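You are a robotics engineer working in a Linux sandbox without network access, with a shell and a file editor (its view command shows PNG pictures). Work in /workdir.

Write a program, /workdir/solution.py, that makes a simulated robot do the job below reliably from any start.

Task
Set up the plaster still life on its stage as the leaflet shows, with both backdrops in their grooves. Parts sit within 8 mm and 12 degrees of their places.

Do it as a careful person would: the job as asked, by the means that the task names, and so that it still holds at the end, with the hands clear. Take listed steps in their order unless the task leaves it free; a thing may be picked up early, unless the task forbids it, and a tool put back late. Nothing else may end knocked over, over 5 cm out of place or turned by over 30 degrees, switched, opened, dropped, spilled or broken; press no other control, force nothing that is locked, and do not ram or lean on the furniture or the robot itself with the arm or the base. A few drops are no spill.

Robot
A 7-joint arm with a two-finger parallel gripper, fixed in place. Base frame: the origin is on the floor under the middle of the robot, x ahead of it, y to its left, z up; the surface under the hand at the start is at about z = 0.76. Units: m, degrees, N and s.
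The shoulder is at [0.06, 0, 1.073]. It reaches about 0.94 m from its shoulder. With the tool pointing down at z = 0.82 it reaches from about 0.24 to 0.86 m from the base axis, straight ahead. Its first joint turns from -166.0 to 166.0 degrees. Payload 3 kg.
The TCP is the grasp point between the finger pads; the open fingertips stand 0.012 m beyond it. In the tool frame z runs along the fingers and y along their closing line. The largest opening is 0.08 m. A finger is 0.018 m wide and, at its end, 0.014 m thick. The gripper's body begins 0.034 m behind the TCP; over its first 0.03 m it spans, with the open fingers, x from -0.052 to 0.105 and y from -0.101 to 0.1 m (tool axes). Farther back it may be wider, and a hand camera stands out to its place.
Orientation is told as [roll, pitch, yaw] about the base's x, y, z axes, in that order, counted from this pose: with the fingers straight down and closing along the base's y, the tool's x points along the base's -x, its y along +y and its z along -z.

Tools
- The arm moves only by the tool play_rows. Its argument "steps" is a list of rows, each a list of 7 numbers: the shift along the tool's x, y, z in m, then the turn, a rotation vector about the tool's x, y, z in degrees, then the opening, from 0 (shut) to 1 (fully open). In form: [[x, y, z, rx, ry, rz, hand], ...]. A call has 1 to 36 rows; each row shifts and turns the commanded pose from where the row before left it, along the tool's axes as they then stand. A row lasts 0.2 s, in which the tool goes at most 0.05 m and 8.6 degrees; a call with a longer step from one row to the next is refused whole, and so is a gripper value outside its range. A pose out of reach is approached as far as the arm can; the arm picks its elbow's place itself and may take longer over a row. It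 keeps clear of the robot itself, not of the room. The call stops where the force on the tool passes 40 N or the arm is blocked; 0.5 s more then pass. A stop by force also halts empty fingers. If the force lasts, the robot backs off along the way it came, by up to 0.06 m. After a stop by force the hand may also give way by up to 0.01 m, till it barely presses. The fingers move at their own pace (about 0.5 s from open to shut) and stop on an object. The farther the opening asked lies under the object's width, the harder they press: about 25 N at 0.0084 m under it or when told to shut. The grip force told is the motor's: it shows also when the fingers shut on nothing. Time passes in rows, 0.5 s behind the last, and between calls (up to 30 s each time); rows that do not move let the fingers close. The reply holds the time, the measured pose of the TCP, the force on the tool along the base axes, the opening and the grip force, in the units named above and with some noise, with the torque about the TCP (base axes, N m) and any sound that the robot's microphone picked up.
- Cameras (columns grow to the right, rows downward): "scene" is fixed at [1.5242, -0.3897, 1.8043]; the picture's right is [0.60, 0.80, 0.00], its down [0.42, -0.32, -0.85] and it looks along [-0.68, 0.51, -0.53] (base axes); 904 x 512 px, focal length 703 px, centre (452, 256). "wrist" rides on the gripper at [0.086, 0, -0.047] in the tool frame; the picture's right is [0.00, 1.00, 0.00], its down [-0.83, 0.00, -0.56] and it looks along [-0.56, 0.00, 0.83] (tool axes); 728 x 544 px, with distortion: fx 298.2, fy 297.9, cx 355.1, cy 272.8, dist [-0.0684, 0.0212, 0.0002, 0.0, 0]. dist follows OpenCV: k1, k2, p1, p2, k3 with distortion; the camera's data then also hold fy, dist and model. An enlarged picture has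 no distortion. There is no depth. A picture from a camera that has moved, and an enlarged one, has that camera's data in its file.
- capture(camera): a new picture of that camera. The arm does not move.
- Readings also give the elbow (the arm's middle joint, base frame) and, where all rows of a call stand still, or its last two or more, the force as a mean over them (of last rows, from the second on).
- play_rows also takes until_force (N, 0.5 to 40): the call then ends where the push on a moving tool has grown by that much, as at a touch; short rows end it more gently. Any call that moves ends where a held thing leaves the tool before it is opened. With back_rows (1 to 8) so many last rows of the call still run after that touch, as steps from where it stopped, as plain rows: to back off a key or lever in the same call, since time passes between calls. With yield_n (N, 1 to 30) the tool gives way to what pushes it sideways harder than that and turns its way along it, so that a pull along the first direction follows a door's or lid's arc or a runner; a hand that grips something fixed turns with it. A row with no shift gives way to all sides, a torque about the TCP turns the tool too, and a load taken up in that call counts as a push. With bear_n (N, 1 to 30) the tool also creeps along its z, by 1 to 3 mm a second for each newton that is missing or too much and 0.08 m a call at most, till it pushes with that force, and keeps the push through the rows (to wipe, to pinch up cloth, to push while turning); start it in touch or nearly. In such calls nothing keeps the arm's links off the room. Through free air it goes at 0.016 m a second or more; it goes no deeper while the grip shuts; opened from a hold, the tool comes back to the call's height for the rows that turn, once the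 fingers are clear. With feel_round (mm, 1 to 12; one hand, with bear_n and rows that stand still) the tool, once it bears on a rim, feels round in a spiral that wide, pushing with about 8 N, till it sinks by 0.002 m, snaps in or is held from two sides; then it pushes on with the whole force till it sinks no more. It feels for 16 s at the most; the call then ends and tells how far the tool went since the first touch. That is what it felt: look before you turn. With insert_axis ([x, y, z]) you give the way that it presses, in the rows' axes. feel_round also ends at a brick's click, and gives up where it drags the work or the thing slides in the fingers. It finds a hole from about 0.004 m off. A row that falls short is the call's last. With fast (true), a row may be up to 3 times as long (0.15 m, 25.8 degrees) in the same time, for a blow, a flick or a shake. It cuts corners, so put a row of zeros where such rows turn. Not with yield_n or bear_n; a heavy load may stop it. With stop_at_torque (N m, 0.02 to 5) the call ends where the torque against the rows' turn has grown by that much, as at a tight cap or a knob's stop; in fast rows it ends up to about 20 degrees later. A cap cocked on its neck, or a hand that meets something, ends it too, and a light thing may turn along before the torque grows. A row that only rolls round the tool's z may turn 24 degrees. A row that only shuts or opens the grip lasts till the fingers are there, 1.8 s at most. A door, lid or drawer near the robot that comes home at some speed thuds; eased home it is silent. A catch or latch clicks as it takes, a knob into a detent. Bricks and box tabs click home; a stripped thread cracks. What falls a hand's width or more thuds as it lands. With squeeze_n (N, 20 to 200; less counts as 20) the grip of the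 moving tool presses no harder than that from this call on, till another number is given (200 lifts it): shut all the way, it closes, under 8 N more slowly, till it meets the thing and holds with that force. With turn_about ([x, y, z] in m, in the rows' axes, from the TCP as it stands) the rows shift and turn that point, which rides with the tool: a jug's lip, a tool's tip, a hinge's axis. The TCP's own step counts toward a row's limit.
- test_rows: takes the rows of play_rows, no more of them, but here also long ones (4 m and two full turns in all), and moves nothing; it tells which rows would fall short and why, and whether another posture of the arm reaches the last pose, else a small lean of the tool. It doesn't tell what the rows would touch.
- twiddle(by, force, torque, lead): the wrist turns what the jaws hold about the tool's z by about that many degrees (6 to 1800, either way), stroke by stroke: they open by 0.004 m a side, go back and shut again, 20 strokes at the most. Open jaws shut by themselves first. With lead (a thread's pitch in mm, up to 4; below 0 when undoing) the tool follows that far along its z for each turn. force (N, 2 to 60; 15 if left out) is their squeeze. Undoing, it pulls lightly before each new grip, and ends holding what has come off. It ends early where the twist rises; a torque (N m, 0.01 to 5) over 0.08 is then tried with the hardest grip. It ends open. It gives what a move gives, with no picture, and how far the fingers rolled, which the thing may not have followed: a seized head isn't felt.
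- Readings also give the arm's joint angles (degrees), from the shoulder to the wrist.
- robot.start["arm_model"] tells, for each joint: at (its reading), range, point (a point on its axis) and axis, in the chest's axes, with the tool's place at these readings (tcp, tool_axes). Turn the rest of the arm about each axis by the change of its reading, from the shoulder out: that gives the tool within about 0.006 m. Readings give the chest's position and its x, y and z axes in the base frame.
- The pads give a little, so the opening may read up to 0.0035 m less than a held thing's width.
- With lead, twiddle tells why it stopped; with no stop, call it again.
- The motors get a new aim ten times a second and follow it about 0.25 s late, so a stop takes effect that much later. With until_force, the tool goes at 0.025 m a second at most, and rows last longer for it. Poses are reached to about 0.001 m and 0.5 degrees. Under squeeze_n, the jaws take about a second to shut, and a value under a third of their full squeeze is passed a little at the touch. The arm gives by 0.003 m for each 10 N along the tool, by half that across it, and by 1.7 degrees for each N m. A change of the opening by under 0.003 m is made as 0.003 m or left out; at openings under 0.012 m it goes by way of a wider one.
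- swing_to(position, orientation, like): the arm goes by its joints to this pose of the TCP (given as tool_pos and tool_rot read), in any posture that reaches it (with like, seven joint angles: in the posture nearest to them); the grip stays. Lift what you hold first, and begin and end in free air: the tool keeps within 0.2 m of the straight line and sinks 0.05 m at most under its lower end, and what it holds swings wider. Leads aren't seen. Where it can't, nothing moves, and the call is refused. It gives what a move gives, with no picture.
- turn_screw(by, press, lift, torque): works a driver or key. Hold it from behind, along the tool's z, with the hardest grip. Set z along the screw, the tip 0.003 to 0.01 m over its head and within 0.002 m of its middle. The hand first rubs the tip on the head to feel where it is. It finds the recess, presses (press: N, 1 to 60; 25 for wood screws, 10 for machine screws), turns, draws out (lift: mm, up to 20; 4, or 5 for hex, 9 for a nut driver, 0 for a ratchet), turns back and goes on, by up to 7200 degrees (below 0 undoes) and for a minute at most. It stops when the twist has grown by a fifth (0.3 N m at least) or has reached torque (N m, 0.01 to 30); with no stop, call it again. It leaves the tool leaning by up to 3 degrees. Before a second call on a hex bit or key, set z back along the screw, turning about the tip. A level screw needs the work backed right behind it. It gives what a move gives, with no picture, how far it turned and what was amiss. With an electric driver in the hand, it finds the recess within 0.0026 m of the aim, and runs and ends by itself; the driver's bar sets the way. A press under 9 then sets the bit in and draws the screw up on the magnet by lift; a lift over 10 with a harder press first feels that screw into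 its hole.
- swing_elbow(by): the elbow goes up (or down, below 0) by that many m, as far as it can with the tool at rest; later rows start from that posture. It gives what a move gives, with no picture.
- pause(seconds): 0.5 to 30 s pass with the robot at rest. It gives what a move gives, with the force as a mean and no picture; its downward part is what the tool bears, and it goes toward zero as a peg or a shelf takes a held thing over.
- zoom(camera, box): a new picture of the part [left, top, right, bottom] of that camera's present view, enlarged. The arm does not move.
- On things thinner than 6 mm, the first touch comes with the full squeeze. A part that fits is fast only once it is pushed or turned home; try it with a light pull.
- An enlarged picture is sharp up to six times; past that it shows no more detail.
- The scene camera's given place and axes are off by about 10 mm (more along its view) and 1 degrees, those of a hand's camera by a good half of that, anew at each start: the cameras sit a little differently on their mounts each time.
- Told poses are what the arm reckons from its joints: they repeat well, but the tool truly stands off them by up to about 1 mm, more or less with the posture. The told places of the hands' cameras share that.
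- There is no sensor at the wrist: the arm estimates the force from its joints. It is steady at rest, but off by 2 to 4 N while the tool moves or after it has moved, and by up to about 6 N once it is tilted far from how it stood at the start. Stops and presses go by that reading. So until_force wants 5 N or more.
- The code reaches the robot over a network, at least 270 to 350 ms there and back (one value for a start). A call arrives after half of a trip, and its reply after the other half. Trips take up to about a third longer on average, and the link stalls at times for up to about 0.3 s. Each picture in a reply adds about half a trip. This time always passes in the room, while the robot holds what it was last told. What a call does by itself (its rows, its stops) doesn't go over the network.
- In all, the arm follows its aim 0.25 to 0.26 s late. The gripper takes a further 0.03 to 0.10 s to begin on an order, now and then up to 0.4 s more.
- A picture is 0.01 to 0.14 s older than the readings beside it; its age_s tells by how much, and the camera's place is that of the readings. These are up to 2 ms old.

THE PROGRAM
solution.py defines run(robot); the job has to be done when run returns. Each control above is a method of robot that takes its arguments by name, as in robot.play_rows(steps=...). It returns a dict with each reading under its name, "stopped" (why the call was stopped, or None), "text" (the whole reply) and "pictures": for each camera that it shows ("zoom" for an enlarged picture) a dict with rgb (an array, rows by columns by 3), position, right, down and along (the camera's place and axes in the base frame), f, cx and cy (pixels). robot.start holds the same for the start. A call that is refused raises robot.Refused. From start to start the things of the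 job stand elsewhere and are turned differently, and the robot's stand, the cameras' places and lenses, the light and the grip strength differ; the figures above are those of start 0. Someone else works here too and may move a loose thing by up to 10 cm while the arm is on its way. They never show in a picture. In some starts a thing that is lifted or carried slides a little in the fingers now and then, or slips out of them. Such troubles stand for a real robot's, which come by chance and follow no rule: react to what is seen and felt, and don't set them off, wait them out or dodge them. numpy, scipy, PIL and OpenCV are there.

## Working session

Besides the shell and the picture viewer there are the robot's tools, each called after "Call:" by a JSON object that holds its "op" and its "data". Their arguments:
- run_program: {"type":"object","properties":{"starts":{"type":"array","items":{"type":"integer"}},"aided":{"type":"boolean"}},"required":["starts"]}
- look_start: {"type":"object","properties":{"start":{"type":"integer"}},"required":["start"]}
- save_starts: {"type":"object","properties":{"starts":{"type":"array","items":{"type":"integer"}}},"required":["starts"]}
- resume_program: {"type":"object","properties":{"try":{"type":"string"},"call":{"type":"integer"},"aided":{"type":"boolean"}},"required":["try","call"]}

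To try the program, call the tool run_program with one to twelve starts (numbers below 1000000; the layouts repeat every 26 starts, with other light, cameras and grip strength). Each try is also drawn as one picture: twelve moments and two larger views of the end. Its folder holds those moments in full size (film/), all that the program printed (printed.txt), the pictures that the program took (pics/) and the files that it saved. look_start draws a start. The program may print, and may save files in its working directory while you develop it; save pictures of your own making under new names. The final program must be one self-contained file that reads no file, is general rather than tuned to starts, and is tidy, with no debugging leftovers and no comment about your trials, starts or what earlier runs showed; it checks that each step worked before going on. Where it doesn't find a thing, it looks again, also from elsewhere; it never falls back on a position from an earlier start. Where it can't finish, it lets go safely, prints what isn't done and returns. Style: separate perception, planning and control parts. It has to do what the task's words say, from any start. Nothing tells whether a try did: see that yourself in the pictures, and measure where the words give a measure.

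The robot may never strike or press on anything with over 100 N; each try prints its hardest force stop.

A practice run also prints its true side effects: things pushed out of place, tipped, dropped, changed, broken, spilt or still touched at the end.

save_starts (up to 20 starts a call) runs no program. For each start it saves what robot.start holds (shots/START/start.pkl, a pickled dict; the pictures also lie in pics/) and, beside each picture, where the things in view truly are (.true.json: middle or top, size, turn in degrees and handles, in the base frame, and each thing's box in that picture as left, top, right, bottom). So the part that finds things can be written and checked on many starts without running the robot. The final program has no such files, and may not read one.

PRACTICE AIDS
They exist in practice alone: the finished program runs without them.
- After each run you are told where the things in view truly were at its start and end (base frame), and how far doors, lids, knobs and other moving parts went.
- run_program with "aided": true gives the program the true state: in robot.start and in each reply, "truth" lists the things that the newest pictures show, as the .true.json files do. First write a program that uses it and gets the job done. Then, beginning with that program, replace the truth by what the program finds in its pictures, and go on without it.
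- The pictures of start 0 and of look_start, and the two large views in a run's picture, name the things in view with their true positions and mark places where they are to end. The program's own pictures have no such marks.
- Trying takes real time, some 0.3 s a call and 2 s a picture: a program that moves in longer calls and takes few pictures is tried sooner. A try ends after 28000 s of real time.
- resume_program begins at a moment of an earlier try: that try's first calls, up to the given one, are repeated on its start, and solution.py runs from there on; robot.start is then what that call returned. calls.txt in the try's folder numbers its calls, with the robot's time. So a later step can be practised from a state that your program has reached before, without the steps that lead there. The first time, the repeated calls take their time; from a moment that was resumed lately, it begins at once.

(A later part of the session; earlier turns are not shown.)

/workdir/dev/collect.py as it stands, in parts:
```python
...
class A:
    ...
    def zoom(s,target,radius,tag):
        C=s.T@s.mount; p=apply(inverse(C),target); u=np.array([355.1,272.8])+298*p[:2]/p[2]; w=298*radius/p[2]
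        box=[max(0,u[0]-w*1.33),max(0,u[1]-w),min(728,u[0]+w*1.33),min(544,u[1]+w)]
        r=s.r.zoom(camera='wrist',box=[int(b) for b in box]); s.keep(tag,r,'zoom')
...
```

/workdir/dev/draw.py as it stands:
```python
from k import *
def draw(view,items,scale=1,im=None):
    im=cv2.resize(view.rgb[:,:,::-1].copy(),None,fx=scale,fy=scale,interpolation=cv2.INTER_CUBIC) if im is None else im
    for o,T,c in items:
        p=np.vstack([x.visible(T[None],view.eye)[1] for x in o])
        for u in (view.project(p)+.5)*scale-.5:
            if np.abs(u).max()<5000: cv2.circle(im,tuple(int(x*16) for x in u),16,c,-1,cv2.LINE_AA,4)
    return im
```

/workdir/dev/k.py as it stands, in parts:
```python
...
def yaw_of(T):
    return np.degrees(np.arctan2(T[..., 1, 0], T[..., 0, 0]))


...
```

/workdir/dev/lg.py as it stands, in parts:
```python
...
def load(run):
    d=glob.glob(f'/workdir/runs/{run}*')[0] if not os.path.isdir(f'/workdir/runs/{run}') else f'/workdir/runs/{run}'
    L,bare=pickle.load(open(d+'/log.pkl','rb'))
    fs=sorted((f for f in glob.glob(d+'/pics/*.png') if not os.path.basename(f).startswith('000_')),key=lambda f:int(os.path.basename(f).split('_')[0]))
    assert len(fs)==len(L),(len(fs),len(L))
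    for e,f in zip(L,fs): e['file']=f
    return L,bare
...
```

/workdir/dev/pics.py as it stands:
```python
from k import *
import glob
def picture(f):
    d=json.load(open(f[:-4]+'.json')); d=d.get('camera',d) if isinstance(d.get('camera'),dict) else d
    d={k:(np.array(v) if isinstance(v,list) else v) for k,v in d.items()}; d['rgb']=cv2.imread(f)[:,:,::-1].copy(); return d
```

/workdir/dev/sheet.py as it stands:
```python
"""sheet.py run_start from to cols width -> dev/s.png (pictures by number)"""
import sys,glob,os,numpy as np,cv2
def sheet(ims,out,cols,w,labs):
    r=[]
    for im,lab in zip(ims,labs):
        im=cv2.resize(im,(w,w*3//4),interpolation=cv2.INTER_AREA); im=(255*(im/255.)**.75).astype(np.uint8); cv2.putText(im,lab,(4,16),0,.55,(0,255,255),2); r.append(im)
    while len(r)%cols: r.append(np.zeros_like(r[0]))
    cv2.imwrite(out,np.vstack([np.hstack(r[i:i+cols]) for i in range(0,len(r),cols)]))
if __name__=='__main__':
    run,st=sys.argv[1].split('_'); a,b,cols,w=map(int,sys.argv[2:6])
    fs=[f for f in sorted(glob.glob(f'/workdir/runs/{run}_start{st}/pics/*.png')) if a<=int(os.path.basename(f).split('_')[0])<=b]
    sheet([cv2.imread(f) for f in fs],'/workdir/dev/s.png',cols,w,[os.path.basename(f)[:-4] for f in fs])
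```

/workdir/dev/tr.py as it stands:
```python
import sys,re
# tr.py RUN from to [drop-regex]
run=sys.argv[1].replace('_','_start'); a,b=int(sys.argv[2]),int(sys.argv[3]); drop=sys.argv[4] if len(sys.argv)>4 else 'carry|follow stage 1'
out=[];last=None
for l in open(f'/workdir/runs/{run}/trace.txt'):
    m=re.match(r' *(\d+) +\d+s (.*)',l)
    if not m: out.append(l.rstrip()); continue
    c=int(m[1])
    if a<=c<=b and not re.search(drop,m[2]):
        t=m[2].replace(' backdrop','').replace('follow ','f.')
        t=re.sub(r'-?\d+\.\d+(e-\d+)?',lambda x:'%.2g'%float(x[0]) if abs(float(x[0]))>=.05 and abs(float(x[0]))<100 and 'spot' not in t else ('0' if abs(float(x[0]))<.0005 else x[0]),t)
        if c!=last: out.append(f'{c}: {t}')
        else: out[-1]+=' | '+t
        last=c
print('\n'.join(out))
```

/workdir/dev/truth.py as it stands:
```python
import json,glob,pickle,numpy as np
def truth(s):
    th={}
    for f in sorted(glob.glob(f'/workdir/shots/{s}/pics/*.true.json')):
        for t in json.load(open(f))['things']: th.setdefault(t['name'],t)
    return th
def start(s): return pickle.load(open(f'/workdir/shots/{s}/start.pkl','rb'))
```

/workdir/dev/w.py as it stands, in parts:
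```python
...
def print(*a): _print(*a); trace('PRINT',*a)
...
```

```bash
cd /workdir; cat src/50_grasps.py src/45_room.py
```

```text
# ======================================================================================
# Planning: grasps
# ======================================================================================

DOWN = np.diag([-1.0, 1.0, -1.0])

# A grasp is the tool's pose in the thing's frame. Its pads touch where the thing is `width` thick;
# `span` is the most room that the thing takes up between the fingers.
Grasp = namedtuple("Grasp", "tool width span cost")

# The tool's poses in a backdrop's frame before and after a finger slides under it; `side` is up along its y.
Hook = namedtuple("Hook", "grasp start tool opening side cost")
HOOK_OVERLAPS = ((0.007, 4.0), (0.01, 2.5), (0.015, 1.0), (0.024, 0.0))

# Held this far from its end, a backdrop does not turn in the fingers when that end touches down.
BEST_LEVER = 0.042

CONE_TAPER = 0.55


def pinch(point, tilt, back=0.0, spin=0.0):
    """The tool closing along y on a point, from above but tilted about y, and drawn back a little."""
    return pose(turn(UP, spin) @ turn(EY, tilt) @ DOWN, point) @ pose(None, (0, 0, -back))


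def cone_width(height):
    return 0.022 - CONE_TAPER * height


def make_grasps():
    slants = [(tilt, back) for tilt in range(-70, 71, 10) for back in ((0.0, 0.005) if abs(tilt) > 30 else (0.0,))]
    grasps = {
        "cube": [Grasp(pinch((0, 0, 0), tilt, back), 0.048, 0.048, 40 * back)
                 for tilt in range(-40, 41, 10) for back in (0.002, 0.008, 0.014)],
        "tube": [Grasp(pinch((0, 0, z), tilt, back), 0.042, 0.042, cost + 200 * back)
                 for tilt, back in slants for z, cost in ((0.008, 0.0), (0.018, 0.3), (0.027, 1.2))],
        "prism": [Grasp(pinch((0, 0, z), tilt, back, spin), width, width, cost + extra + 200 * back)
                  for tilt, back in slants for z, cost in ((0.003, 0.0), (0.011, 0.3), (0.019, 1.2))
                  for spin, width, extra in ((0, 0.0416, 0.0), (90, 0.048, 1.5))],
        "cone": [Grasp(pinch((0, 0, z), tilt, back), cone_width(z - 0.011), cone_width(z - 0.016), cost + 60 * back)
                 for tilt in range(-100, 101, 10) for z, cost in ((-0.016, 0.3), (-0.004, 0.0), (0.012, 0.6))
                 for back in ((0.0, 0.007) if abs(tilt) > 40 else (0.0,))],
        "ball": [Grasp(pinch((0, 0, 0), 0, back), 0.044, 0.044, cost) for back, cost in ((0.002, 0.0), (0.006, 1.5))],
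    }
    for name, width, end_tilts in (("tube", 0.042, [0]), ("prism", 0.0416, [-20, 0, 20])):
        length = 2 * HALF_HEIGHT[name]
        grasps[name] += [Grasp(pinch((0, 0, share * length), tilt, back), width, width, 2.5 + share + 150 * back)
                         for share, tilt, back in grid([0.0, 0.35], [-110, -90, -70, 70, 90, 110], [0.002, 0.009])]
        grasps[name] += [Grasp(pose(turn(EX, 90)) @ pinch((0, 0, 0), tilt, 0.014), length, length - 0.002, 4.0)
                         for tilt in end_tilts]
    for name, backdrop in BACKDROPS.items():
        half_x, half_y, half_z = backdrop.half
        grasps[name] = [Grasp(pinch((x, 0, half_z - depth), tilt), 2 * half_y, 0.014,
                              45 * abs(half_x - abs(x) - BEST_LEVER) + cost)
                        for x in np.linspace(-1, 1, 9) * (half_x - 0.016) for tilt in range(-50, 51, 10)
                        for depth, cost in ((0.027, 0.0), (0.018, 0.5), (0.011, 1.5))]
    return {name: sorted(each, key=lambda g: g.cost + 4 * g.tool[2, 2]) for name, each in grasps.items()}


def make_hooks(half):
    """Ways to take a backdrop that lies too low for the hand to come at it edgewise.

    The hand comes more steeply, by the skew, and slides one finger under the rim. As it rises,
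    the backdrop turns up between the fingers, into an ordinary grasp."""
    half_x, half_y, half_z = half
    rims = [(x, half_z, tilt, abs(tilt)) for x, tilt in grid(np.linspace(-1, 1, 7) * (half_x - 0.016), [-25, 0, 25])]
    rims += [(side * half_x, half_z, side * tilt, 0) for side, tilt in grid([-1, 1], [30, 45, 60])]
    rims += [(side * half_x, z, side * 62, 28) for side, z in grid([-1, 1], np.linspace(-0.045, 0.045, 4))]
    hooks = []
    for (x, z, tilt, slant), (overlap, cost) in product(rims, HOOK_OVERLAPS):
        grasp = Grasp(pinch((x, 0, z), tilt, FINGERTIP - overlap), 2 * half_y, 0.014, cost + (tilt / 40) ** 2)
        depth = overlap + 0.009 * np.tan(np.radians(slant))
        for side, skew in grid([-1, 1], [0, 15, 25, 35, 43, 49, 55, 62]):
            sin, cos = np.sin(np.radians(skew)), np.cos(np.radians(skew))
            opening = (depth * sin + 2 * half_y) / cos + 0.014
            on_rim = grasp.tool @ pose(turn(EX, side * skew), (0, -side * half_y, FINGERTIP - depth))
            to_tcp = (0, side * (opening / 2 - max(0.007 - depth * sin, 0)), depth - FINGERTIP)
            tool = shifted(on_rim @ pose(None, to_tcp), 0.004 * sin * grasp.tool[:3, 2])
            start = shifted(tool, -(depth * cos + 0.018) * grasp.tool[:3, 2])
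            hooks.append(Hook(grasp, start, tool, round(opening / 0.004) * 0.004, side, grasp.cost + (skew / 38) ** 4))
    return hooks


def make_symmetries():
    """The turns that leave each thing looking the same."""
    def spins(step):
        return turn(UP, np.arange(0, 360, step))

    def with_flips(rotations):
        return np.concatenate([rotations, rotations @ turn(EX, 180)])

    leans = [turn(EX, a) @ turn(EY, b) for a in (-20, 0, 20) for b in range(-45, 46, 15)]
    rotations = {"cube": Rotation.create_group("O").as_matrix(), "tube": with_flips(spins(10)), "cone": spins(10),
                 "ball": np.concatenate([spins(10) @ lean for lean in leans]), "prism": with_flips(spins(60)),
                 **{name: with_flips(spins(180)) for name in BACKDROPS}}
    return {name: pose(R) for name, R in rotations.items()}


GRASPS = make_grasps()
HOOKS = {name: make_hooks(backdrop.half) for name, backdrop in BACKDROPS.items()}
SYMMETRIES = make_symmetries()

# Let go leaning by no more than this (degrees), a part settles on its foot.
SAFE_LEAN = {"tube": 18.0, "cone": 33.0, "prism": 20.0}
LYING = {"tube": turn(EY, 90), "cone": turn(EY, 105.4), "prism": turn(EY, 90) @ turn(UP, 30)}


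# ======================================================================================
# Planning: room to move
# ======================================================================================

FAR = 0.04


class Shape:
    """A body for clearance checks: boxes that fill it, and points along its edges."""

    def __init__(self, blocks=Blocks(), points=()):
        self.blocks, self.points = blocks, np.reshape(points, (-1, 3))

    def __add__(self, other):
        return Shape(self.blocks + other.blocks, np.vstack([self.points, other.points]))

    def moved(self, T):
        return Shape(self.blocks.moved(T), apply(T, self.points))

    def near(self, centre, radius):
        """What there is of this body within a sphere."""
        local = np.abs(apply(inverse(self.blocks.poses), centre)) - self.blocks.halves
        return Shape(self.blocks[np.linalg.norm(np.maximum(local, 0), axis=1) < radius],
                     self.points[np.linalg.norm(self.points - centre, axis=1) < radius])

    def clearance(self, T, world):
        """The gap to the world with this body at each of the poses; FAR at the most."""
        low, high = self.points.min(0) - FAR, self.points.max(0) + FAR
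        gaps = [np.zeros(0)]
        for first in range(0, len(T), 50):
            poses = T[first:first + 50]
            points = apply(poses, self.points)
            centre = points.mean((0, 1))
            near = world.near(centre, np.sqrt(((points - centre) ** 2 @ np.ones(3)).max()) + FAR)
            local = apply(inverse(poses), near.points)
            inside = (local > low) & (local < high)
            inside = inside[..., 0] & inside[..., 1] & inside[..., 2]
            gap = np.full(inside.shape, FAR)
            gap[inside] = self.blocks.distance(local[inside])
            gaps.append(np.minimum(gap.min(1, initial=FAR), near.blocks.distance(points).min(1)))
        return np.concatenate(gaps)


def edge_points(vertices):
    points = np.vstack([vertices, Outline(None, 0.008).add_solid(vertices).rows[:, :3]])
    return points[np.unique(np.round(points / 0.005), axis=0, return_index=True)[1]]


def boxy_shape(blocks):
    return Shape(blocks, np.vstack([edge_points(corners) for corners in blocks.corners().reshape(-1, 8, 3)]))


@lru_cache(64)
def hand_shape(opening):
    blocks = hand_blocks(opening)
    return Shape(blocks, blocks.corners())


PART_CORES = {"cube": span((-24, 24), (-24, 24), (-24, 24)), "tube": span((-16, 16), (-16, 16), (-34, 34)),
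              "cone": span((-9, 9), (-9, 9), (-40, 0)), "ball": span((-14, 14), (-14, 14), (-14, 14)),
              "prism": span((-15, 15), (-18, 18), (-26, 26))}
SHAPES = {"stage": boxy_shape(STAGE), "board": boxy_shape(BOARD), "leaflet": boxy_shape(LEAFLET),
          **{name: boxy_shape(Blocks(np.eye(4), backdrop.half)) for name, backdrop in BACKDROPS.items()},
          **{name: Shape(PART_CORES[name], edge_points(VERTICES[name])) for name in PARTS}}
SCREENS = {**{name: SHAPES[name].blocks for name in ("leaflet", "cube", *BACKDROPS)},
           "tube": span((-20, 20), (-20, 20), (-34, 34)), "ball": span((-19, 19), (-19, 19), (-19, 19)),
           "cone": span((-17, 17), (-17, 17), (-40, -10)) + span((-9, 9), (-9, 9), (-10, 28)),
           "prism": span((-21, 21), (-21, 21), (-26, 26))}
TABLE_TOP = Shape(span((-3000, 3000), (-3000, 3000), (0, TABLE * 1000)))
UNSEEN = TABLE_TOP.moved(pose(None, 0.27 * UP))
ARM_RADIUS = 0.062


def arm_clearance(kinematics, q, world):
    """The gap between the world and the wrist and forearm, for joint angles (n, 7)."""
    T, joints, _ = kinematics.forward(q)
    elbow, wrist = joints[:, 3], joints[:, 5]
    centres = [apply(T, [0, 0, -0.2]), apply(T, [0, 0, -0.24])]
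    centres = np.stack(centres + [wrist + share * (elbow - wrist) for share in (0, 0.15, 0.3, 0.5)], 1)
    return world.blocks.distance(centres).min(1) - ARM_RADIUS


Held = namedtuple("Held", "name pose grasp")
TABLE_STEPS = np.arange(-1.1, 1.1, 0.02)
TABLE_CELLS = grid(TABLE_STEPS, TABLE_STEPS, [TABLE])


class Scene:
    """Where the things were last seen, which of those places are in doubt, and where the table has shown bare."""

    def __init__(self):
        self.poses, self.doubted, self.held = {}, set(), None
        self.bare = np.zeros(len(TABLE_CELLS), bool)
        self.times_seen, self.times_bare = np.zeros((2, len(TABLE_CELLS)))

    def knows(self, name):
        return name in self.poses and name not in self.doubted

    def put(self, name, T):
        """Notes a thing's pose. A round part that leans gets a level y axis."""
        leans = name in ("tube", "cone") and abs(T[2, 2]) < 0.99
        self.poses[name] = pose(axes_from_z(T[:3, 2], UP), T[:3, 3]) if leans else T
        self.doubted.discard(name)

    def goal(self, name):
        return self.poses["stage"] @ PLACES[name]

    def slots(self, name):
        """A backdrop's pose in its groove in the stage, and in the cast board."""
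        return self.goal(name), self.poses["board"] @ BACKDROPS[name].on_board

    def slot_of(self, name):
        """The groove that a backdrop stands at, or None."""
        for slot in self.slots(name):
            distance, angle = misplacement(name, self.poses[name], slot)
            if distance < 0.03 and angle < 7:
                return slot
        return None

    def staged(self, name):
        """The pose, squared up, of a part that stands upright on the stage or on the part meant for it; or None."""
        alike = self.poses[name] @ SYMMETRIES[name]
        T = alike[np.argmax(alike[:, 2, 2])]
        for z in (self.goal(name)[2, 3], STAGE_TOP + HALF_HEIGHT[name]):
            if self.is_over("stage", T) and angle_between(T[:3, 2], UP) < 12 and abs(T[2, 3] - z) < 0.01:
                return flat_pose(T[0, 3], T[1, 3], z, yaw_of(T))
        return None

    def world(self, without=()):
        """All that is in the way. Till the leaflet is found, something as tall may stand anywhere."""
        ground = TABLE_TOP if "leaflet" in self.poses else UNSEEN
        return sum((SHAPES[name].moved(T) for name, T in self.poses.items() if name not in without), ground)

    def solids(self, without=()):
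        """The boxes of the table and of the things that are known to be where they were."""
        return self.world((*without, *self.doubted)).blocks

    def screens(self, without=()):
        """The boxes that may hide other things."""
        return sum((SCREENS[name].moved(self.poses[name]) for name in SCREENS
                    if self.knows(name) and name not in without), Blocks())

    def is_over(self, base, T):
        return np.all(np.abs(apply(inverse(self.poses[base]), T[:3, 3])[:2]) < BASES[base].halves[0, :2])

    def riders(self, base):
        """The things that stand on the stage, or on the cast board."""
        return [name for name in PLACES if name in self.poses and self.is_over(base, self.poses[name])]

    def move_base(self, base, T):
        shift = T @ inverse(self.poses[base])
        self.poses.update({name: shift @ self.poses[name] for name in self.riders(base)})
        self.put(base, T)

    def table_margin(self, points, surely=False):
        """How far inside the table's edges the points lie.

        From beside the table, its hanging cloth looks like more of it; sure is only what the views agree on."""
        top = ndimage.binary_opening(self.bare.reshape(len(TABLE_STEPS), -1), np.ones((3, 3))).ravel()
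        if surely:
            top &= self.times_bare >= np.maximum(0.8 * self.times_seen, 3)
        edges = ConvexHull(TABLE_CELLS[top, :2]).equations
        return -(points[..., :2] @ edges[:, :2].T + edges[:, 2]).max(-1)

    def steadiness(self, stages):
        """For each pose of the stage: positive if it would not tip over the table's edge when a corner is pressed."""
        corners = self.table_margin(apply(stages, STAGE.corners()), surely=True).min(-1)
        return corners + 0.35 * self.table_margin(stages[..., :3, 3], surely=True)

    def clutter(self):
        """Whatever else may stand on the table: posts where it has never shown bare."""
        cells = TABLE_CELLS[~self.bare]
        cells = cells[self.table_margin(cells) > 0.02]
        cells = cells[self.world().blocks[1:].distance(cells + 0.015 * UP) > 0.035]
        return Shape(points=[cells + height * UP for height in (0.01, 0.035, 0.06, 0.085)])
```

```bash
cd /workdir/dev; python tr.py 046_138 180 215 'zzz'; grep -n "^ *\(19[5-9]\|20[0-3]\) " ../runs/046_start138/calls.txt | cut -c1-260; grep "^\(19[5-9]\|20[0-3]\) " ../runs/046_start138/joints.txt; cat show.py | head -40
```

```text
180: set down [0.33,0.48,-0.77] [-0.2,5.1,4.] True
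187: f.tube 2 1.6 [-0.1,1.8,0.] 0 | placed tube (0.00181,0) | STEP cone
191: f.cone 2 1.2 [0.2,-1.6,-0.7] 0.53 | plan cone True 6.3 [0.,0.,12.] 10 Transfer 23 0
194: f.cone 1 1.1 [-0.14,-1.4,0.] 0.56
199: grip cone 0.02 0.0214 [0.6,3.3,-1.6]
200: carry 4.2 10 110
201: STOP stopped in row 12: the force on the tool passed its limit at 40 N (the readings are from a | DROP cone 28 36 [0.38,0.39,0.87]
202: PRINT Setback: the arm was stopped: cone dropped by the drill.
211: f.board 3 1.5 [-0.075,0.32,0.] 0.23 | f.cone 3 0.00636 [-9.1,1.1,-4.2] 0.66 | f.ball 3 1.7 [-0.12,0.07,-0.76] 0 | f.prism 3 1.4 [-0.38,0.81,-1.4] 1.6 | spot cone 0.569 [0.346,0.397,0.819] | STEP cone
215: f.board 2 2 [0.097,-1.3,0.] 0.062 | f.cone 2 1.4 [-0.4,-0.54,-0.59] 0.29 | plan cone True 3.2 [0.,0.,12.] 0 Transfer 0.29 0
195:195 492.7 s play_rows
196:196 495.6 s play_rows
197:197 497.0 s play_rows
198:198 498.5 s play_rows
199:199 500.1 s play_rows
200:200 503.4 s play_rows
201:201 507.2 s play_rows
202:202 509.0 s play_rows
203:203 510.6 s play_rows
195 [16, 4, 45, 154, -73, 18, 29] [0.237, 0.3775, 0.8608]
196 [14, 17, 44, 149, -92, 25, 41] [0.2539, 0.3805, 0.8187]
197 [14, 17, 44, 149, -92, 24, 42] [0.2541, 0.3796, 0.8188]
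198 [14, 17, 44, 149, -92, 24, 41] [0.2537, 0.3806, 0.8187]
199 [14, 17, 44, 149, -92, 24, 41] [0.2537, 0.3806, 0.8187]
200 [12, 8, 47, 152, -78, 20, 31] [0.2537, 0.3807, 0.8528]
201 [6, 15, 42, 140, -68, 25, -2] [0.3761, 0.3905, 0.8698]
202 [6, 15, 42, 140, -68, 25, -2] [0.3761, 0.3904, 0.8697]
203 [6, 15, 42, 140, -68, 25, -1] [0.3761, 0.3902, 0.8688]
from lg import *
from draw import draw
from sheet import sheet
import sys
def show(specs,cols=4,w=400,overlay=False):
    ims=[];labs=[]
    for run,calls in specs:
        L,b=load(run)
        for c in calls:
            e=min(L,key=lambda x:abs(x['call']-c)); v=view(e)
            items=[(OUTLINES[n],T,(0,0,255)) for n,T in e['poses'].items()] if overlay else []
            ims.append(draw(v,items)); labs.append('%s:%d'%(run.split('start')[1],c))
    sheet(ims,'/workdir/dev/s.png',cols,w,labs)
if __name__=='__main__':
    specs=[(a.split(':')[0].replace('_','_start'),[int(c) for c in a.split(':')[1].split(',')]) for a in sys.argv[1:] if ':' in a]
    opts=[a for a in sys.argv[1:] if ':' not in a]
    show(specs,int(opts[0]) if opts else 4,int(opts[1]) if len(opts)>1 else 400,'o' in opts)
```

```bash
cd /workdir/dev; cat lg.py; cat > q1.py <<'E'
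from lg import *
L,b=load('046_start138')
e=min(L,key=lambda x:abs(x['call']-194))
for n,T in e['poses'].items(): print(n,np.round(T[:3,3],3),round(float(yaw_of(T)),1))
for c in (194,205,207,209,211):
    e=min(L,key=lambda x:abs(x['call']-c)); print(e['call'],np.round(e['tool'][:3,3],3))
    for t in e['truth'] or []: print('   ',{k:t[k] for k in t if k in('name','middle','top','turn','size')})
E
python q1.py; ls ../runs/046_start138/ ../runs/046_start138/film
```

```text
from k import *
from pics import picture
import glob,os
NAMES={'plaster cube':'cube','plaster tube':'tube','plaster cone':'cone','plaster ball':'ball','plaster prism':'prism','wide backdrop':'wide backdrop','narrow backdrop':'narrow backdrop','still-life stage':'stage','cast board':'board','still-life leaflet':'leaflet'}
def load(run):
    d=glob.glob(f'/workdir/runs/{run}*')[0] if not os.path.isdir(f'/workdir/runs/{run}') else f'/workdir/runs/{run}'
    L,bare=pickle.load(open(d+'/log.pkl','rb'))
    fs=sorted((f for f in glob.glob(d+'/pics/*.png') if not os.path.basename(f).startswith('000_')),key=lambda f:int(os.path.basename(f).split('_')[0]))
    assert len(fs)==len(L),(len(fs),len(L))
    for e,f in zip(L,fs): e['file']=f
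    return L,bare
def things(e):
    t=e['truth'] or []
    if isinstance(t,dict): t=[x for v in t.values() for x in (v if isinstance(v,list) else [])]
    return {NAMES.get(x['name'],x['name']):x for x in t if isinstance(x,dict) and 'name' in x}
def view(e,camera=None):
    if camera is None:
        camera=Camera.__new__(Camera); camera.__dict__.update(e['camera'])
    return View(picture(e['file']),camera,e['tool'],e['opening'])
def scene(e,bare=None):
    s=Scene(); s.poses=dict(e['poses']); s.held=e['held'] and Held(*(tuple(e['held'])+(None,))[:3]); s.doubted=set(e.get('doubted',()))
    if isinstance(bare,tuple): s.bare,s.times_seen,s.times_bare=bare
    elif bare is not None: s.bare=bare; s.times_seen=s.times_bare=3.0*ndimage.binary_erosion(bare.reshape(110,-1)).ravel()
    return s

def surveyed(run):
    """the scene after the survey, with the table noted anew"""
    L,b=load(run); last=[e for e in L if e['call']>23][0]; s=scene(last); cam=view(last).camera
    lo=Lookout.__new__(Lookout); lo.scene=s; lo.note_table([view(e,cam) for e in L if e['call']<=23]); return s
stage [0.708 0.097 0.778] -51.4
leaflet [0.579 0.413 0.76 ] -48.5
board [0.429 0.394 0.776] -45.8
ball [0.486 0.265 0.798] -0.0
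cone [0.258 0.385 0.808] 44.1
prism [0.431 0.168 0.782] 135.1
wide backdrop [0.772 0.137 0.836] -51.4
narrow backdrop [0.642 0.181 0.836] 38.6
cube [0.698 0.148 0.802] 68.3
tube [0.77  0.068 0.812] 119.4
194 [0.232 0.377 0.874]
    {'name': 'still-life stage', 'size': [0.24, 0.17, 0.018]}
    {'name': 'wide backdrop', 'size': [0.2, 0.004, 0.14]}
    {'name': 'narrow backdrop', 'size': [0.13, 0.004, 0.14]}
    {'name': 'plaster cube', 'size': [0.048, 0.048, 0.048]}
    {'name': 'plaster tube', 'size': [0.042, 0.042, 0.068]}
    {'name': 'plaster cone', 'size': [0.044, 0.044, 0.08]}
    {'name': 'plaster ball', 'size': [0.044, 0.044, 0.044]}
    {'name': 'plaster prism', 'size': [0.048, 0.042, 0.052]}
    {'name': 'cast board', 'size': [0.32, 0.19, 0.016]}
    {'name': 'sharpener crank'}
    {'name': 'still-life leaflet', 'size': [0.42, 0.193, 0.265]}
207 [0.326 0.3   1.102]
    {'name': 'still-life stage', 'size': [0.24, 0.17, 0.018]}
    {'name': 'wide backdrop', 'size': [0.2, 0.004, 0.14]}
    {'name': 'narrow backdrop', 'size': [0.13, 0.004, 0.14]}
    {'name': 'plaster cube', 'size': [0.048, 0.048, 0.048]}
    {'name': 'plaster tube', 'size': [0.042, 0.042, 0.068]}
    {'name': 'plaster cone', 'size': [0.044, 0.044, 0.08]}
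    {'name': 'plaster ball', 'size': [0.044, 0.044, 0.044]}
    {'name': 'plaster prism', 'size': [0.048, 0.042, 0.052]}
    {'name': 'cast board', 'size': [0.32, 0.19, 0.016]}
    {'name': 'still-life leaflet', 'size': [0.42, 0.193, 0.265]}
207 [0.326 0.3   1.102]
    {'name': 'still-life stage', 'size': [0.24, 0.17, 0.018]}
    {'name': 'wide backdrop', 'size': [0.2, 0.004, 0.14]}
    {'name': 'narrow backdrop', 'size': [0.13, 0.004, 0.14]}
    {'name': 'plaster cube', 'size': [0.048, 0.048, 0.048]}
    {'name': 'plaster tube', 'size': [0.042, 0.042, 0.068]}
    {'name': 'plaster cone', 'size': [0.044, 0.044, 0.08]}
    {'name': 'plaster ball', 'size': [0.044, 0.044, 0.044]}
    {'name': 'plaster prism', 'size': [0.048, 0.042, 0.052]}
    {'name': 'cast board', 'size': [0.32, 0.19, 0.016]}
    {'name': 'still-life leaflet', 'size': [0.42, 0.193, 0.265]}
209 [0.436 0.437 1.128]
    {'name': 'still-life stage', 'size': [0.24, 0.17, 0.018]}
    {'name': 'wide backdrop', 'size': [0.2, 0.004, 0.14]}
    {'name': 'narrow backdrop', 'size': [0.13, 0.004, 0.14]}
    {'name': 'plaster cube', 'size': [0.048, 0.048, 0.048]}
    {'name': 'plaster tube', 'size': [0.042, 0.042, 0.068]}
    {'name': 'plaster cone', 'size': [0.044, 0.044, 0.08]}
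    {'name': 'plaster ball', 'size': [0.044, 0.044, 0.044]}
    {'name': 'plaster prism', 'size': [0.048, 0.042, 0.052]}
    {'name': 'still-life leaflet', 'size': [0.42, 0.193, 0.265]}
    {'name': 'cast board', 'size': [0.32, 0.19, 0.016]}
    {'name': 'shavings tray', 'size': [0.1, 0.055, 0.038]}
    {'name': 'sharpener crank'}
211 [0.579 0.284 1.076]
    {'name': 'still-life stage', 'size': [0.24, 0.17, 0.018]}
    {'name': 'wide backdrop', 'size': [0.2, 0.004, 0.14]}
    {'name': 'narrow backdrop', 'size': [0.13, 0.004, 0.14]}
    {'name': 'plaster cube', 'size': [0.048, 0.048, 0.048]}
    {'name': 'plaster tube', 'size': [0.042, 0.042, 0.068]}
    {'name': 'plaster cone', 'size': [0.044, 0.044, 0.08]}
    {'name': 'plaster ball', 'size': [0.044, 0.044, 0.044]}
    {'name': 'plaster prism', 'size': [0.048, 0.042, 0.052]}
    {'name': 'still-life leaflet', 'size': [0.42, 0.193, 0.265]}
    {'name': 'cast board', 'size': [0.32, 0.19, 0.016]}
    {'name': 'eraser case lid'}
../runs/046_start138/:
calls.txt
film
film.png
joints.txt
log.pkl
pics
printed.txt
solution.py
trace.txt

../runs/046_start138/film:
00_0s.png
01_31s.png
02_82s.png
03_110s.png
04_140s.png
05_201s.png
06_258s.png
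07_365s.png
08_460s.png
09_571s.png
10_786s.png
11_850s.png
```

```bash
cd /workdir/dev; cat > q1.py <<'E'
from lg import *
L,b=load('046_start138')
e=min(L,key=lambda x:abs(x['call']-194))
for t in e['truth']: print(t)
E
python q1.py | cut -c1-260; grep -n "LEAFLET\|def hand_blocks" -A8 ../src/15_things.py | head -70; sed -n 1,30p ../runs/046_start138/printed.txt | cut -c1-300
```

```text
{'name': 'still-life stage', 'centre': [0.711, 0.096, 0.769], 'size': [0.24, 0.17, 0.018], 'yaw': -51.0, 'tilt': 0, 'foot_top_z': [0.76, 0.778]}
{'name': 'wide backdrop', 'centre': [0.773, 0.138, 0.836], 'size': [0.2, 0.004, 0.14], 'yaw': -51.0, 'tilt': 0, 'foot_top_z': [0.766, 0.906]}
{'name': 'narrow backdrop', 'centre': [0.644, 0.176, 0.836], 'size': [0.13, 0.004, 0.14], 'yaw': -141.0, 'tilt': 3, 'foot_top_z': [0.766, 0.906]}
{'name': 'plaster cube', 'centre': [0.699, 0.147, 0.802], 'size': [0.048, 0.048, 0.048], 'yaw': 159.0, 'tilt': 0, 'foot_top_z': [0.778, 0.826]}
{'name': 'plaster tube', 'centre': [0.771, 0.068, 0.812], 'size': [0.042, 0.042, 0.068], 'yaw': -16.0, 'tilt': 0, 'foot_top_z': [0.778, 0.846]}
{'name': 'plaster cone', 'centre': [0.26, 0.386, 0.805], 'size': [0.044, 0.044, 0.08], 'yaw': -166.0, 'tilt': 26, 'foot_top_z': [0.756, 0.855]}
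{'name': 'plaster ball', 'centre': [0.488, 0.266, 0.798], 'size': [0.044, 0.044, 0.044], 'yaw': 150.0, 'tilt': 0, 'foot_top_z': [0.776, 0.82]}
{'name': 'plaster prism', 'centre': [0.434, 0.168, 0.781], 'size': [0.048, 0.042, 0.052], 'yaw': 136.0, 'tilt': 90, 'foot_top_z': [0.76, 0.802]}
{'name': 'cast board', 'centre': [0.429, 0.393, 0.768], 'size': [0.32, 0.19, 0.016], 'yaw': -45.0, 'tilt': 0, 'foot_top_z': [0.76, 0.776]}
{'name': 'sharpener crank', 'centre': [0.398, 0.733, 0.811], 'handles': [[0.39, 0.741, 0.798]], 'moves': 'turns', 'axis': [0.71, -0.71, 0.0], 'pivot': [0.409, 0.723, 0.838], 'now': 0.0, 'shut_open': [0.0, 360.0]}
{'name': 'still-life leaflet', 'centre': [0.642, 0.475, 0.893], 'size': [0.42, 0.193, 0.265], 'yaw': -45.0, 'tilt': 0, 'foot_top_z': [0.76, 1.025]}
67:def hand_blocks(opening):
68-    """The hand in the tool frame: fingers first, then its body, its camera and the wrist."""
69-    blocks = Blocks()
70-    for side in (1, -1):
71-        pad = opening * 500
72-        blocks += span((-9, 9), (side * pad, side * (pad + 14.5)), (-7, 12))
73-        blocks += slanted(EX, side * 31, (0, side * (pad + 15), -15), (10, 5.5, 13))
74-        blocks += span((-10.5, 10.5), (side * (pad + 10), side * (pad + 26.5)), (-34, -24))
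75-    return (blocks + span((-19, 19), (-101, 101), (-62, -34)) + span((-23, 23), (-101, 106), (-112, -62))
--
101:LEAFLET_LEAN = 28.0
102:LEAFLET_SHEET = slanted(EX, -LEAFLET_LEAN, turn(EX, -LEAFLET_LEAN) @ [0, 1, 148.5], (210, 1, 148.5))
103:LEAFLET = slanted(EX, -LEAFLET_LEAN, turn(EX, -LEAFLET_LEAN) @ [0, 20, 148.5], (210, 20, 148.5))
104-
105-# A backdrop's frame lies in its middle, with x along its width and z along its height.
106-Backdrop = namedtuple("Backdrop", "half material on_stage on_board")
107-BACKDROPS = {
108-    "wide backdrop": Backdrop(np.array([0.1, 0.002, 0.07]), "grey",
109-                              flat_pose(0.0081, 0.0749, 0.058), flat_pose(-0.045, 0.076, 0.058)),
110-    "narrow backdrop": Backdrop(np.array([0.065, 0.002, 0.07]), "navy",
111-                                flat_pose(-0.108, 0.0009, 0.058, 90), flat_pose(0.078, 0.038, 0.058)),
Setback: the arm was stopped: tube dropped by the drill.
Setback: the arm was stopped: cone dropped by the drill.
Setback: the arm was stopped: ball dropped by the drill.
Setback: the arm was stopped: prism dropped by the drill.
The still life is set up.
```

View /workdir/runs/046_start138/film/08_460s.png

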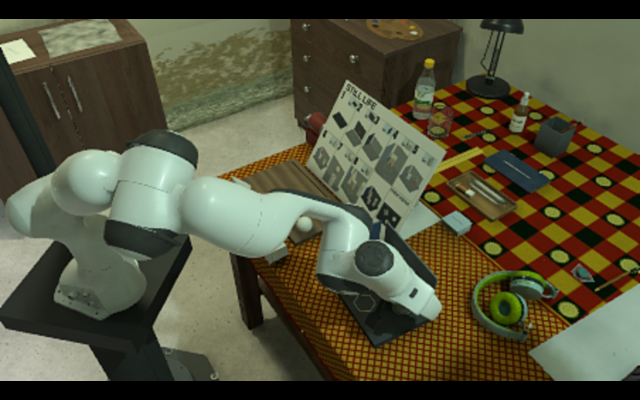

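```bash
cd /workdir; cat src/40_kinematics.py; cp solution.py dev/keep_drill.py; cat > solution.py <<'E'
def run(robot):
    s=robot.start
    print({k:s[k] for k in s if k not in('pictures','arm_model','truth')})
    r=robot.capture(camera='scene')
    robot.zoom(camera='scene',box=[250,120,560,330])
    robot.capture(camera='wrist')
E
```

```text
# ======================================================================================
# Planning: the arm's kinematics
# ======================================================================================

STRETCHED_ELBOW = 32.0


def unmirrored(q):
    """Joint angles for the same posture that have the third joint within a quarter turn of zero."""
    if abs(q[2]) <= 90:
        return q
    return np.concatenate([[wrapped(q[0] + 180), -q[1], wrapped(q[2] + 180)], q[3:]])


class Kinematics:
    """Forward and inverse kinematics of the arm, for many poses at once."""

    def __init__(self, start):
        model = start["arm_model"]
        chest = pose(np.array(start["chest axes"]).T, start["chest position"])
        self.at = np.array(model["at"])
        self.low, self.high = np.array(model["range"]).T
        self.points = apply(chest, model["point"])
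        self.axes = unit(np.array(model["axis"]) @ chest[:3, :3].T)
        tool_axes = Rotation.from_matrix(np.array(model["tool_axes"]).T).as_matrix()
        self.tool = chest @ pose(tool_axes, model["tcp"])
        self.shoulder = self.points[1]
        self.cross = np.array([np.cross(np.eye(3), a) for a in self.axes])

    def outward(self, points):
        """The level direction from the shoulder to each point."""
        return unit((points - self.shoulder) * [1, 1, 0])

    def forward(self, q):
        """Tool poses, joint points and joint axes for joint angles (n, 7)."""
        angle = np.radians(np.atleast_2d(q) - self.at)
        sin, cos = np.sin(angle)[..., None, None], np.cos(angle)[..., None, None]
        turns = np.eye(3) + sin * self.cross + (1 - cos) * (self.cross @ self.cross)
        moves = pose(turns, self.points - (turns @ self.points[..., None])[..., 0])
        for i in range(1, 7):
            moves[:, i] = moves[:, i - 1] @ moves[:, i]
        points, axes = ((moves[..., :3, :3] @ vectors[..., None])[..., 0] for vectors in (self.points, self.axes))
        return moves[:, -1] @ self.tool, points + moves[..., :3, 3], axes

    def _first_guess(self, T):
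        out = T[:, :3, 3] - 0.2 * T[:, :3, 2] - self.shoulder
        q = np.tile([0.0, 20.0, 0.0, 100.0, 0.0, 60.0, 0.0], (len(T), 1))
        q[:, 0] = np.degrees(np.arctan2(out[:, 1], out[:, 0]))
        rest = np.swapaxes(self.forward(q)[0][:, :3, :3], 1, 2) @ T[:, :3, :3]
        q[:, 6] = np.degrees(np.arctan2(rest[:, 1, 0] - rest[:, 0, 1], rest[:, 0, 0] + rest[:, 1, 1]))
        return q

    def solve(self, T, guess=None):
        """Elbow-up joint angles for the poses, and the degrees to spare at the tightest joint.

        The spare is negative where a pose is out of reach."""
        T = T.reshape(-1, 4, 4)
        q = self._first_guess(T) if guess is None else np.array(np.broadcast_to(guess, (len(T), 7)))
        low, high = self.low.copy(), self.high
        low[3] = STRETCHED_ELBOW
        for step in range(16):
            now, points, axes = self.forward(q)
            spin = rotation_vector(T[:, :3, :3] @ np.swapaxes(now[:, :3, :3], 1, 2))
            error = np.hstack([T[:, :3, 3] - now[:, :3, 3], 0.3 * spin])[..., None]
            Jt = np.concatenate([np.cross(axes, now[:, None, :3, 3] - points), 0.3 * axes], 2)
            J = np.swapaxes(Jt, 1, 2)
            wish = np.zeros((len(T), 7, 1))
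            if step < 11:
                wish[:, 2, 0] = -0.5 * np.radians(q[:, 2])
            dq = wish + Jt @ np.linalg.solve(J @ Jt + 2e-4 * np.eye(6), error - J @ wish)
            dq = np.degrees(dq[..., 0])
            q += dq * np.minimum(1, 25 / np.maximum(np.abs(dq).max(1, keepdims=True), 1e-9))
            q[:, :6] = np.clip(q[:, :6], low[:6], high[:6])
        middle = (low[6] + high[6]) / 2
        if guess is None:
            q[:, 6] = middle + wrapped(q[:, 6] - middle)
        spare = np.minimum(q - low, high - q).min(1)
        miss = np.linalg.norm(error[..., 0], axis=1)
        return q, np.where(miss < 0.001, spare, -1000 * miss)
```

Call:
{"op": "resume_program", "data": {"try": "046_start138", "call": 201, "aided": true}}

```text
start 138: the program ran to its end; ended at 509 s after 3 calls; force stops 1, the hardest at 40 N; side effects: sl cone is still touched; picture: runs/047_start138/film.png
truly, at the start (base frame, m): still-life stage middle [0.711, 0.096, 0.769], turned -51.0 degrees; wide backdrop middle [0.452, 0.48, 0.834], turned -45.0 degrees; narrow backdrop middle [0.512, 0.365, 0.834], turned -45.0 degrees; plaster cube middle [0.408, 0.332, 0.8], turned 116.0 degrees; plaster tube middle [0.385, 0.459, 0.81], turned 152.0 degrees; plaster cone middle [0.26, 0.386, 0.805], turned -167.0 degrees; plaster ball middle [0.489, 0.266, 0.798], turned 150.0 degrees; plaster prism middle [0.434, 0.168, 0.781], turned 136.0 degrees; cast board middle [0.43, 0.394, 0.768], turned -45.0 degrees; still-life leaflet middle [0.642, 0.475, 0.893], turned -45.0 degrees
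truly, at the end (base frame, m): still-life stage middle [0.711, 0.096, 0.769], turned -51.0 degrees; wide backdrop middle [0.773, 0.138, 0.836], turned -51.0 degrees; narrow backdrop middle [0.644, 0.176, 0.836], turned -141.0 degrees; plaster cube middle [0.699, 0.147, 0.802], turned 159.0 degrees; plaster tube middle [0.771, 0.068, 0.812], turned -16.0 degrees; plaster cone middle [0.363, 0.396, 0.821], turned -159.0 degrees; plaster ball middle [0.488, 0.266, 0.798], turned 150.0 degrees; plaster prism middle [0.434, 0.168, 0.781], turned 136.0 degrees; cast board middle [0.429, 0.393, 0.768], turned -45.0 degrees; still-life leaflet middle [0.642, 0.475, 0.893], turned -45.0 degrees; sharpener crank middle [0.398, 0.733, 0.811], turned to 0.0 degrees (shut 0.0, open 360.0)
truly, parts that move: plain ear cup turns from 0 (shut) to 95 (open) degrees: 0 at the start, 0 to 0 on the way, 0 at the end; sharpener crank turns from 0 (shut) to 360 (open) degrees: 0 at the start, 0 to 0 on the way, 0 at the end; eraser case lid turns from 0 (shut) to 120 (open) degrees: -0 at the start, -0 to -0 on the way, -0 at the end; keyed ear cup turns from 0 (shut) to 95 (open) degrees: 0 at the start, 0 to 0 on the way, 0 at the end
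{'stopped': 'stopped in row 12: the force on the tool passed its limit at 40 N (the readings are from after the stop); the commanded pose is now the measured one', 'text': "time_s: 507.2\ntool_pos: [0.376, 0.3904, 0.87]\ntool_rot: [-21.3, 3.7, 109.1]\nft_force: [-0.1, 4.6, 1.7]\nft_torque: [-0.37, -0.27, -0.01]\nfinger_gap: 0.0\ngrip_force: 20.2\njoint angles: [6.1, 15.3, 42.4, 140.4, -68.0, 24.7, -1.5]\nelbow: [0.1951, 0.07, 1.3622]\njoints allow a turn about the tool's z of: [120.0, -210.0]\nchest position: [-0.0, -0.0002, 1.073]\nchest axes: [[1.0, 0.0, 0.0001], [0.0, 1.0, 0.0001], [-0.0001, -0.0001, 1.0]]\nstops so far: 1, the hardest at 40 N\nstopped in row 12: the force on the tool passed its limit at 40 N (the readings are from after the stop); the commanded pose is now the measured one", 'time_s': 507.2, 'tool_pos': [0.376, 0.3904, 0.87], 'tool_rot': [-21.3, 3.7, 109.1], 'ft_force': [-0.1, 4.6, 1.7], 'ft_torque': [-0.37, -0.27, -0.01], 'finger_gap': 0.0, 'grip_force': 20.2, 'joint angles': [6.1, 15.3, 42.4, 140.4, -68.0, 24.7, -1.5], 'elbow': [0.1951, 0.07, 1.3622], "joints allow a turn about the tool's z of": [120.0, -210.0], 'chest position': [-0.0, -0.0002, 1.073], 'chest axes': [[1.0, 0.0, 0.0001], [0.0, 1.0, 0.0001], [-0.0001, -0.0001, 1.0]], 'stops so far': '1, the hardest at 40 N', 'stopped in row 12': 'the force on the tool passed its limit at 40 N (the readings are from after the stop); the commanded pose is now the measured one'}
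```

```bash
cd /workdir; ls runs/047_start138/pics; cd dev; python - <<'E'
import cv2,glob,numpy as np
fs=sorted(glob.glob('/workdir/runs/047_start138/pics/*.png'))
print(fs)
ims=[cv2.imread(f) for f in fs[-2:]]
ims=[cv2.resize(i,(int(i.shape[1]*480/i.shape[0]),480)) for i in ims]
cv2.imwrite('s.png',np.hstack(ims))
E
```

```text
242_scene.json
242_scene.png
243_zoom.json
243_zoom.png
244_wrist.json
244_wrist.png
['/workdir/runs/047_start138/pics/242_scene.png', '/workdir/runs/047_start138/pics/243_zoom.png', '/workdir/runs/047_start138/pics/244_wrist.png']
```

View /workdir/dev/s.png

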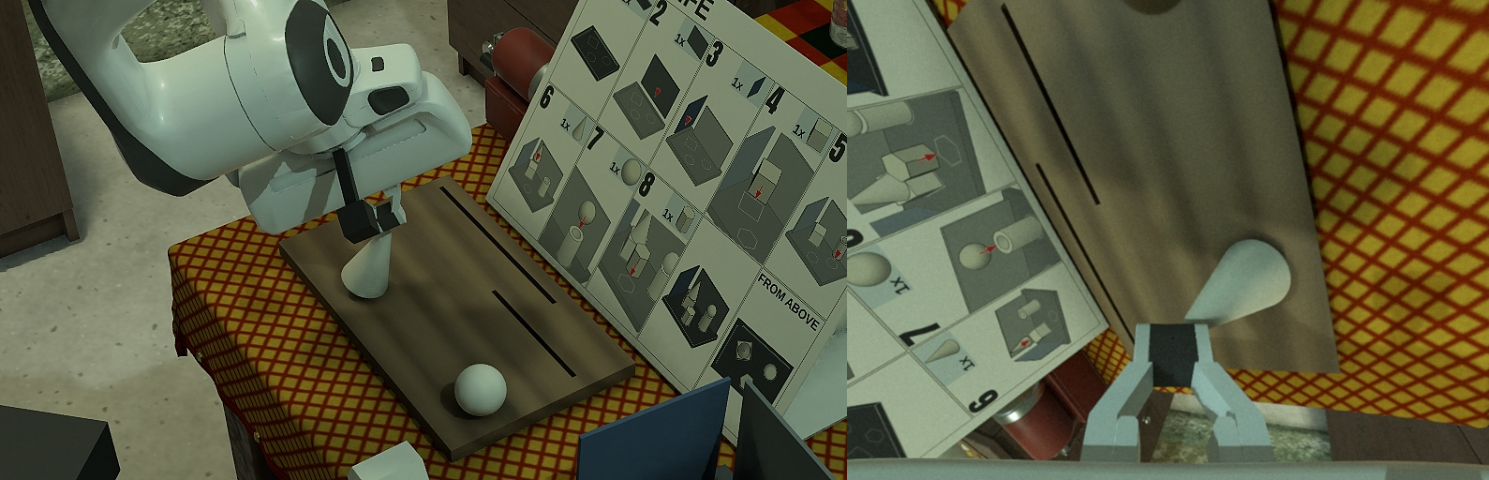

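```bash
cd /workdir/dev; cat w1.py; cat d1.py; grep -l "DROP wide\|DROP narrow" ../runs/*/trace.txt | sed 's/.*runs.//; s/_.*//' | uniq -c; cat x.sh
```

```text
SALT=1; CAP=650
def _truth(self,name):
    self.lookout.eyes.wide()
    t=_LOG[-1]['truth']
    if isinstance(t,dict): t=[x for v in t.values() for x in (v if isinstance(v,list) else [])]
    return [x for x in t if isinstance(x,dict) and name in x.get('name','')]
_jrun=Job.run
def _drill(self):
    rng=_seed(self); name=list(BACKDROPS)[int(rng.random()<0.5)]; _arm_drop(self,[name],rng)
    survey=self.lookout.survey; todo=self.to_do; pry=self.hands.pry
    def first():
        survey(); self.bring_stage_near(); self.to_do=lambda:[n for n in todo() if n in BACKDROPS] if name in todo() else []
    def prying(n,plan):
        pry(n,plan); T=self.arm.tool@self.scene.held.pose
        for t in _truth(self,n): trace('INHAND off in tool',(np.array(t['centre'])-T[:3,3])@self.arm.tool[:3,:3]*1000,'tilt',t['tilt'],angle_between(T[:3,2],UP))
    self.lookout.survey=first; self.lookout.inspect=lambda:None; self.hands.pry=prying
    globals()['MOST_SETBACKS']=3
    _jrun(self)
Job.run=_drill
from lg import *
from truth import start
import sys,re
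rows=[]
for pre in sys.argv[1:]:
  for d in sorted(glob.glob(f'/workdir/runs/{pre}_*')):
    tr=open(d+'/trace.txt').read(); run=os.path.basename(d)
    ms=list(re.finditer(r'(\d+) +\d+s (DROP|STOP stopped in row \d+: the held|PRINT Setback: the \w+( backdrop)? slipped)',tr))
    if not ms or not os.path.exists(d+"/joints.txt"): continue
    L,_=pickle.load(open(d+'/log.pkl','rb')); J={int(l.split()[0]):json.loads(l[l.rindex('['):]) for l in open(d+'/joints.txt')}
    lf=[things(e)['leaflet'] for e in L if 'leaflet' in things(e)][0]; F=inverse(flat_pose(*lf['centre'][:2],TABLE,lf['yaw'])@pose(None,(0,-0.07-0.29,0)))
    last=-9
    for m in ms:
        call=int(m[1])
        if call-last<5: continue
        last=call
        n=re.findall(r's grip (\w+(?: backdrop)?)',tr[:m.start()])[-1]; p=apply(F,J[max(c for c in J if c<=call)])
        after=[things(e)[n] for e in L if call<e['call']<call+60 and n in things(e)]
        e=apply(F,after[0]['centre']) if after else None
        floor=e is None or e[2]<-0.1
        rows.append((n,run.replace('start',''),call,m[2][:4],p,e,floor))
for n,run,call,k,p,e,floor in sorted(rows,key=lambda r:(r[0],r[4][2])):
    print(n[:6].ljust(6),run.ljust(7),str(call).ljust(4),k,'at',(p*1000).round().astype(int),'FLOOR' if floor else ('-> %s moved %d'%((e*1000).round().astype(int),np.linalg.norm((e-p)[:2])*1000)))
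     12 024
     12 027
     12 030
     12 034
cd /workdir; sh dev/mk.sh; cat dev/k.py dev/$1 > solution.py
```

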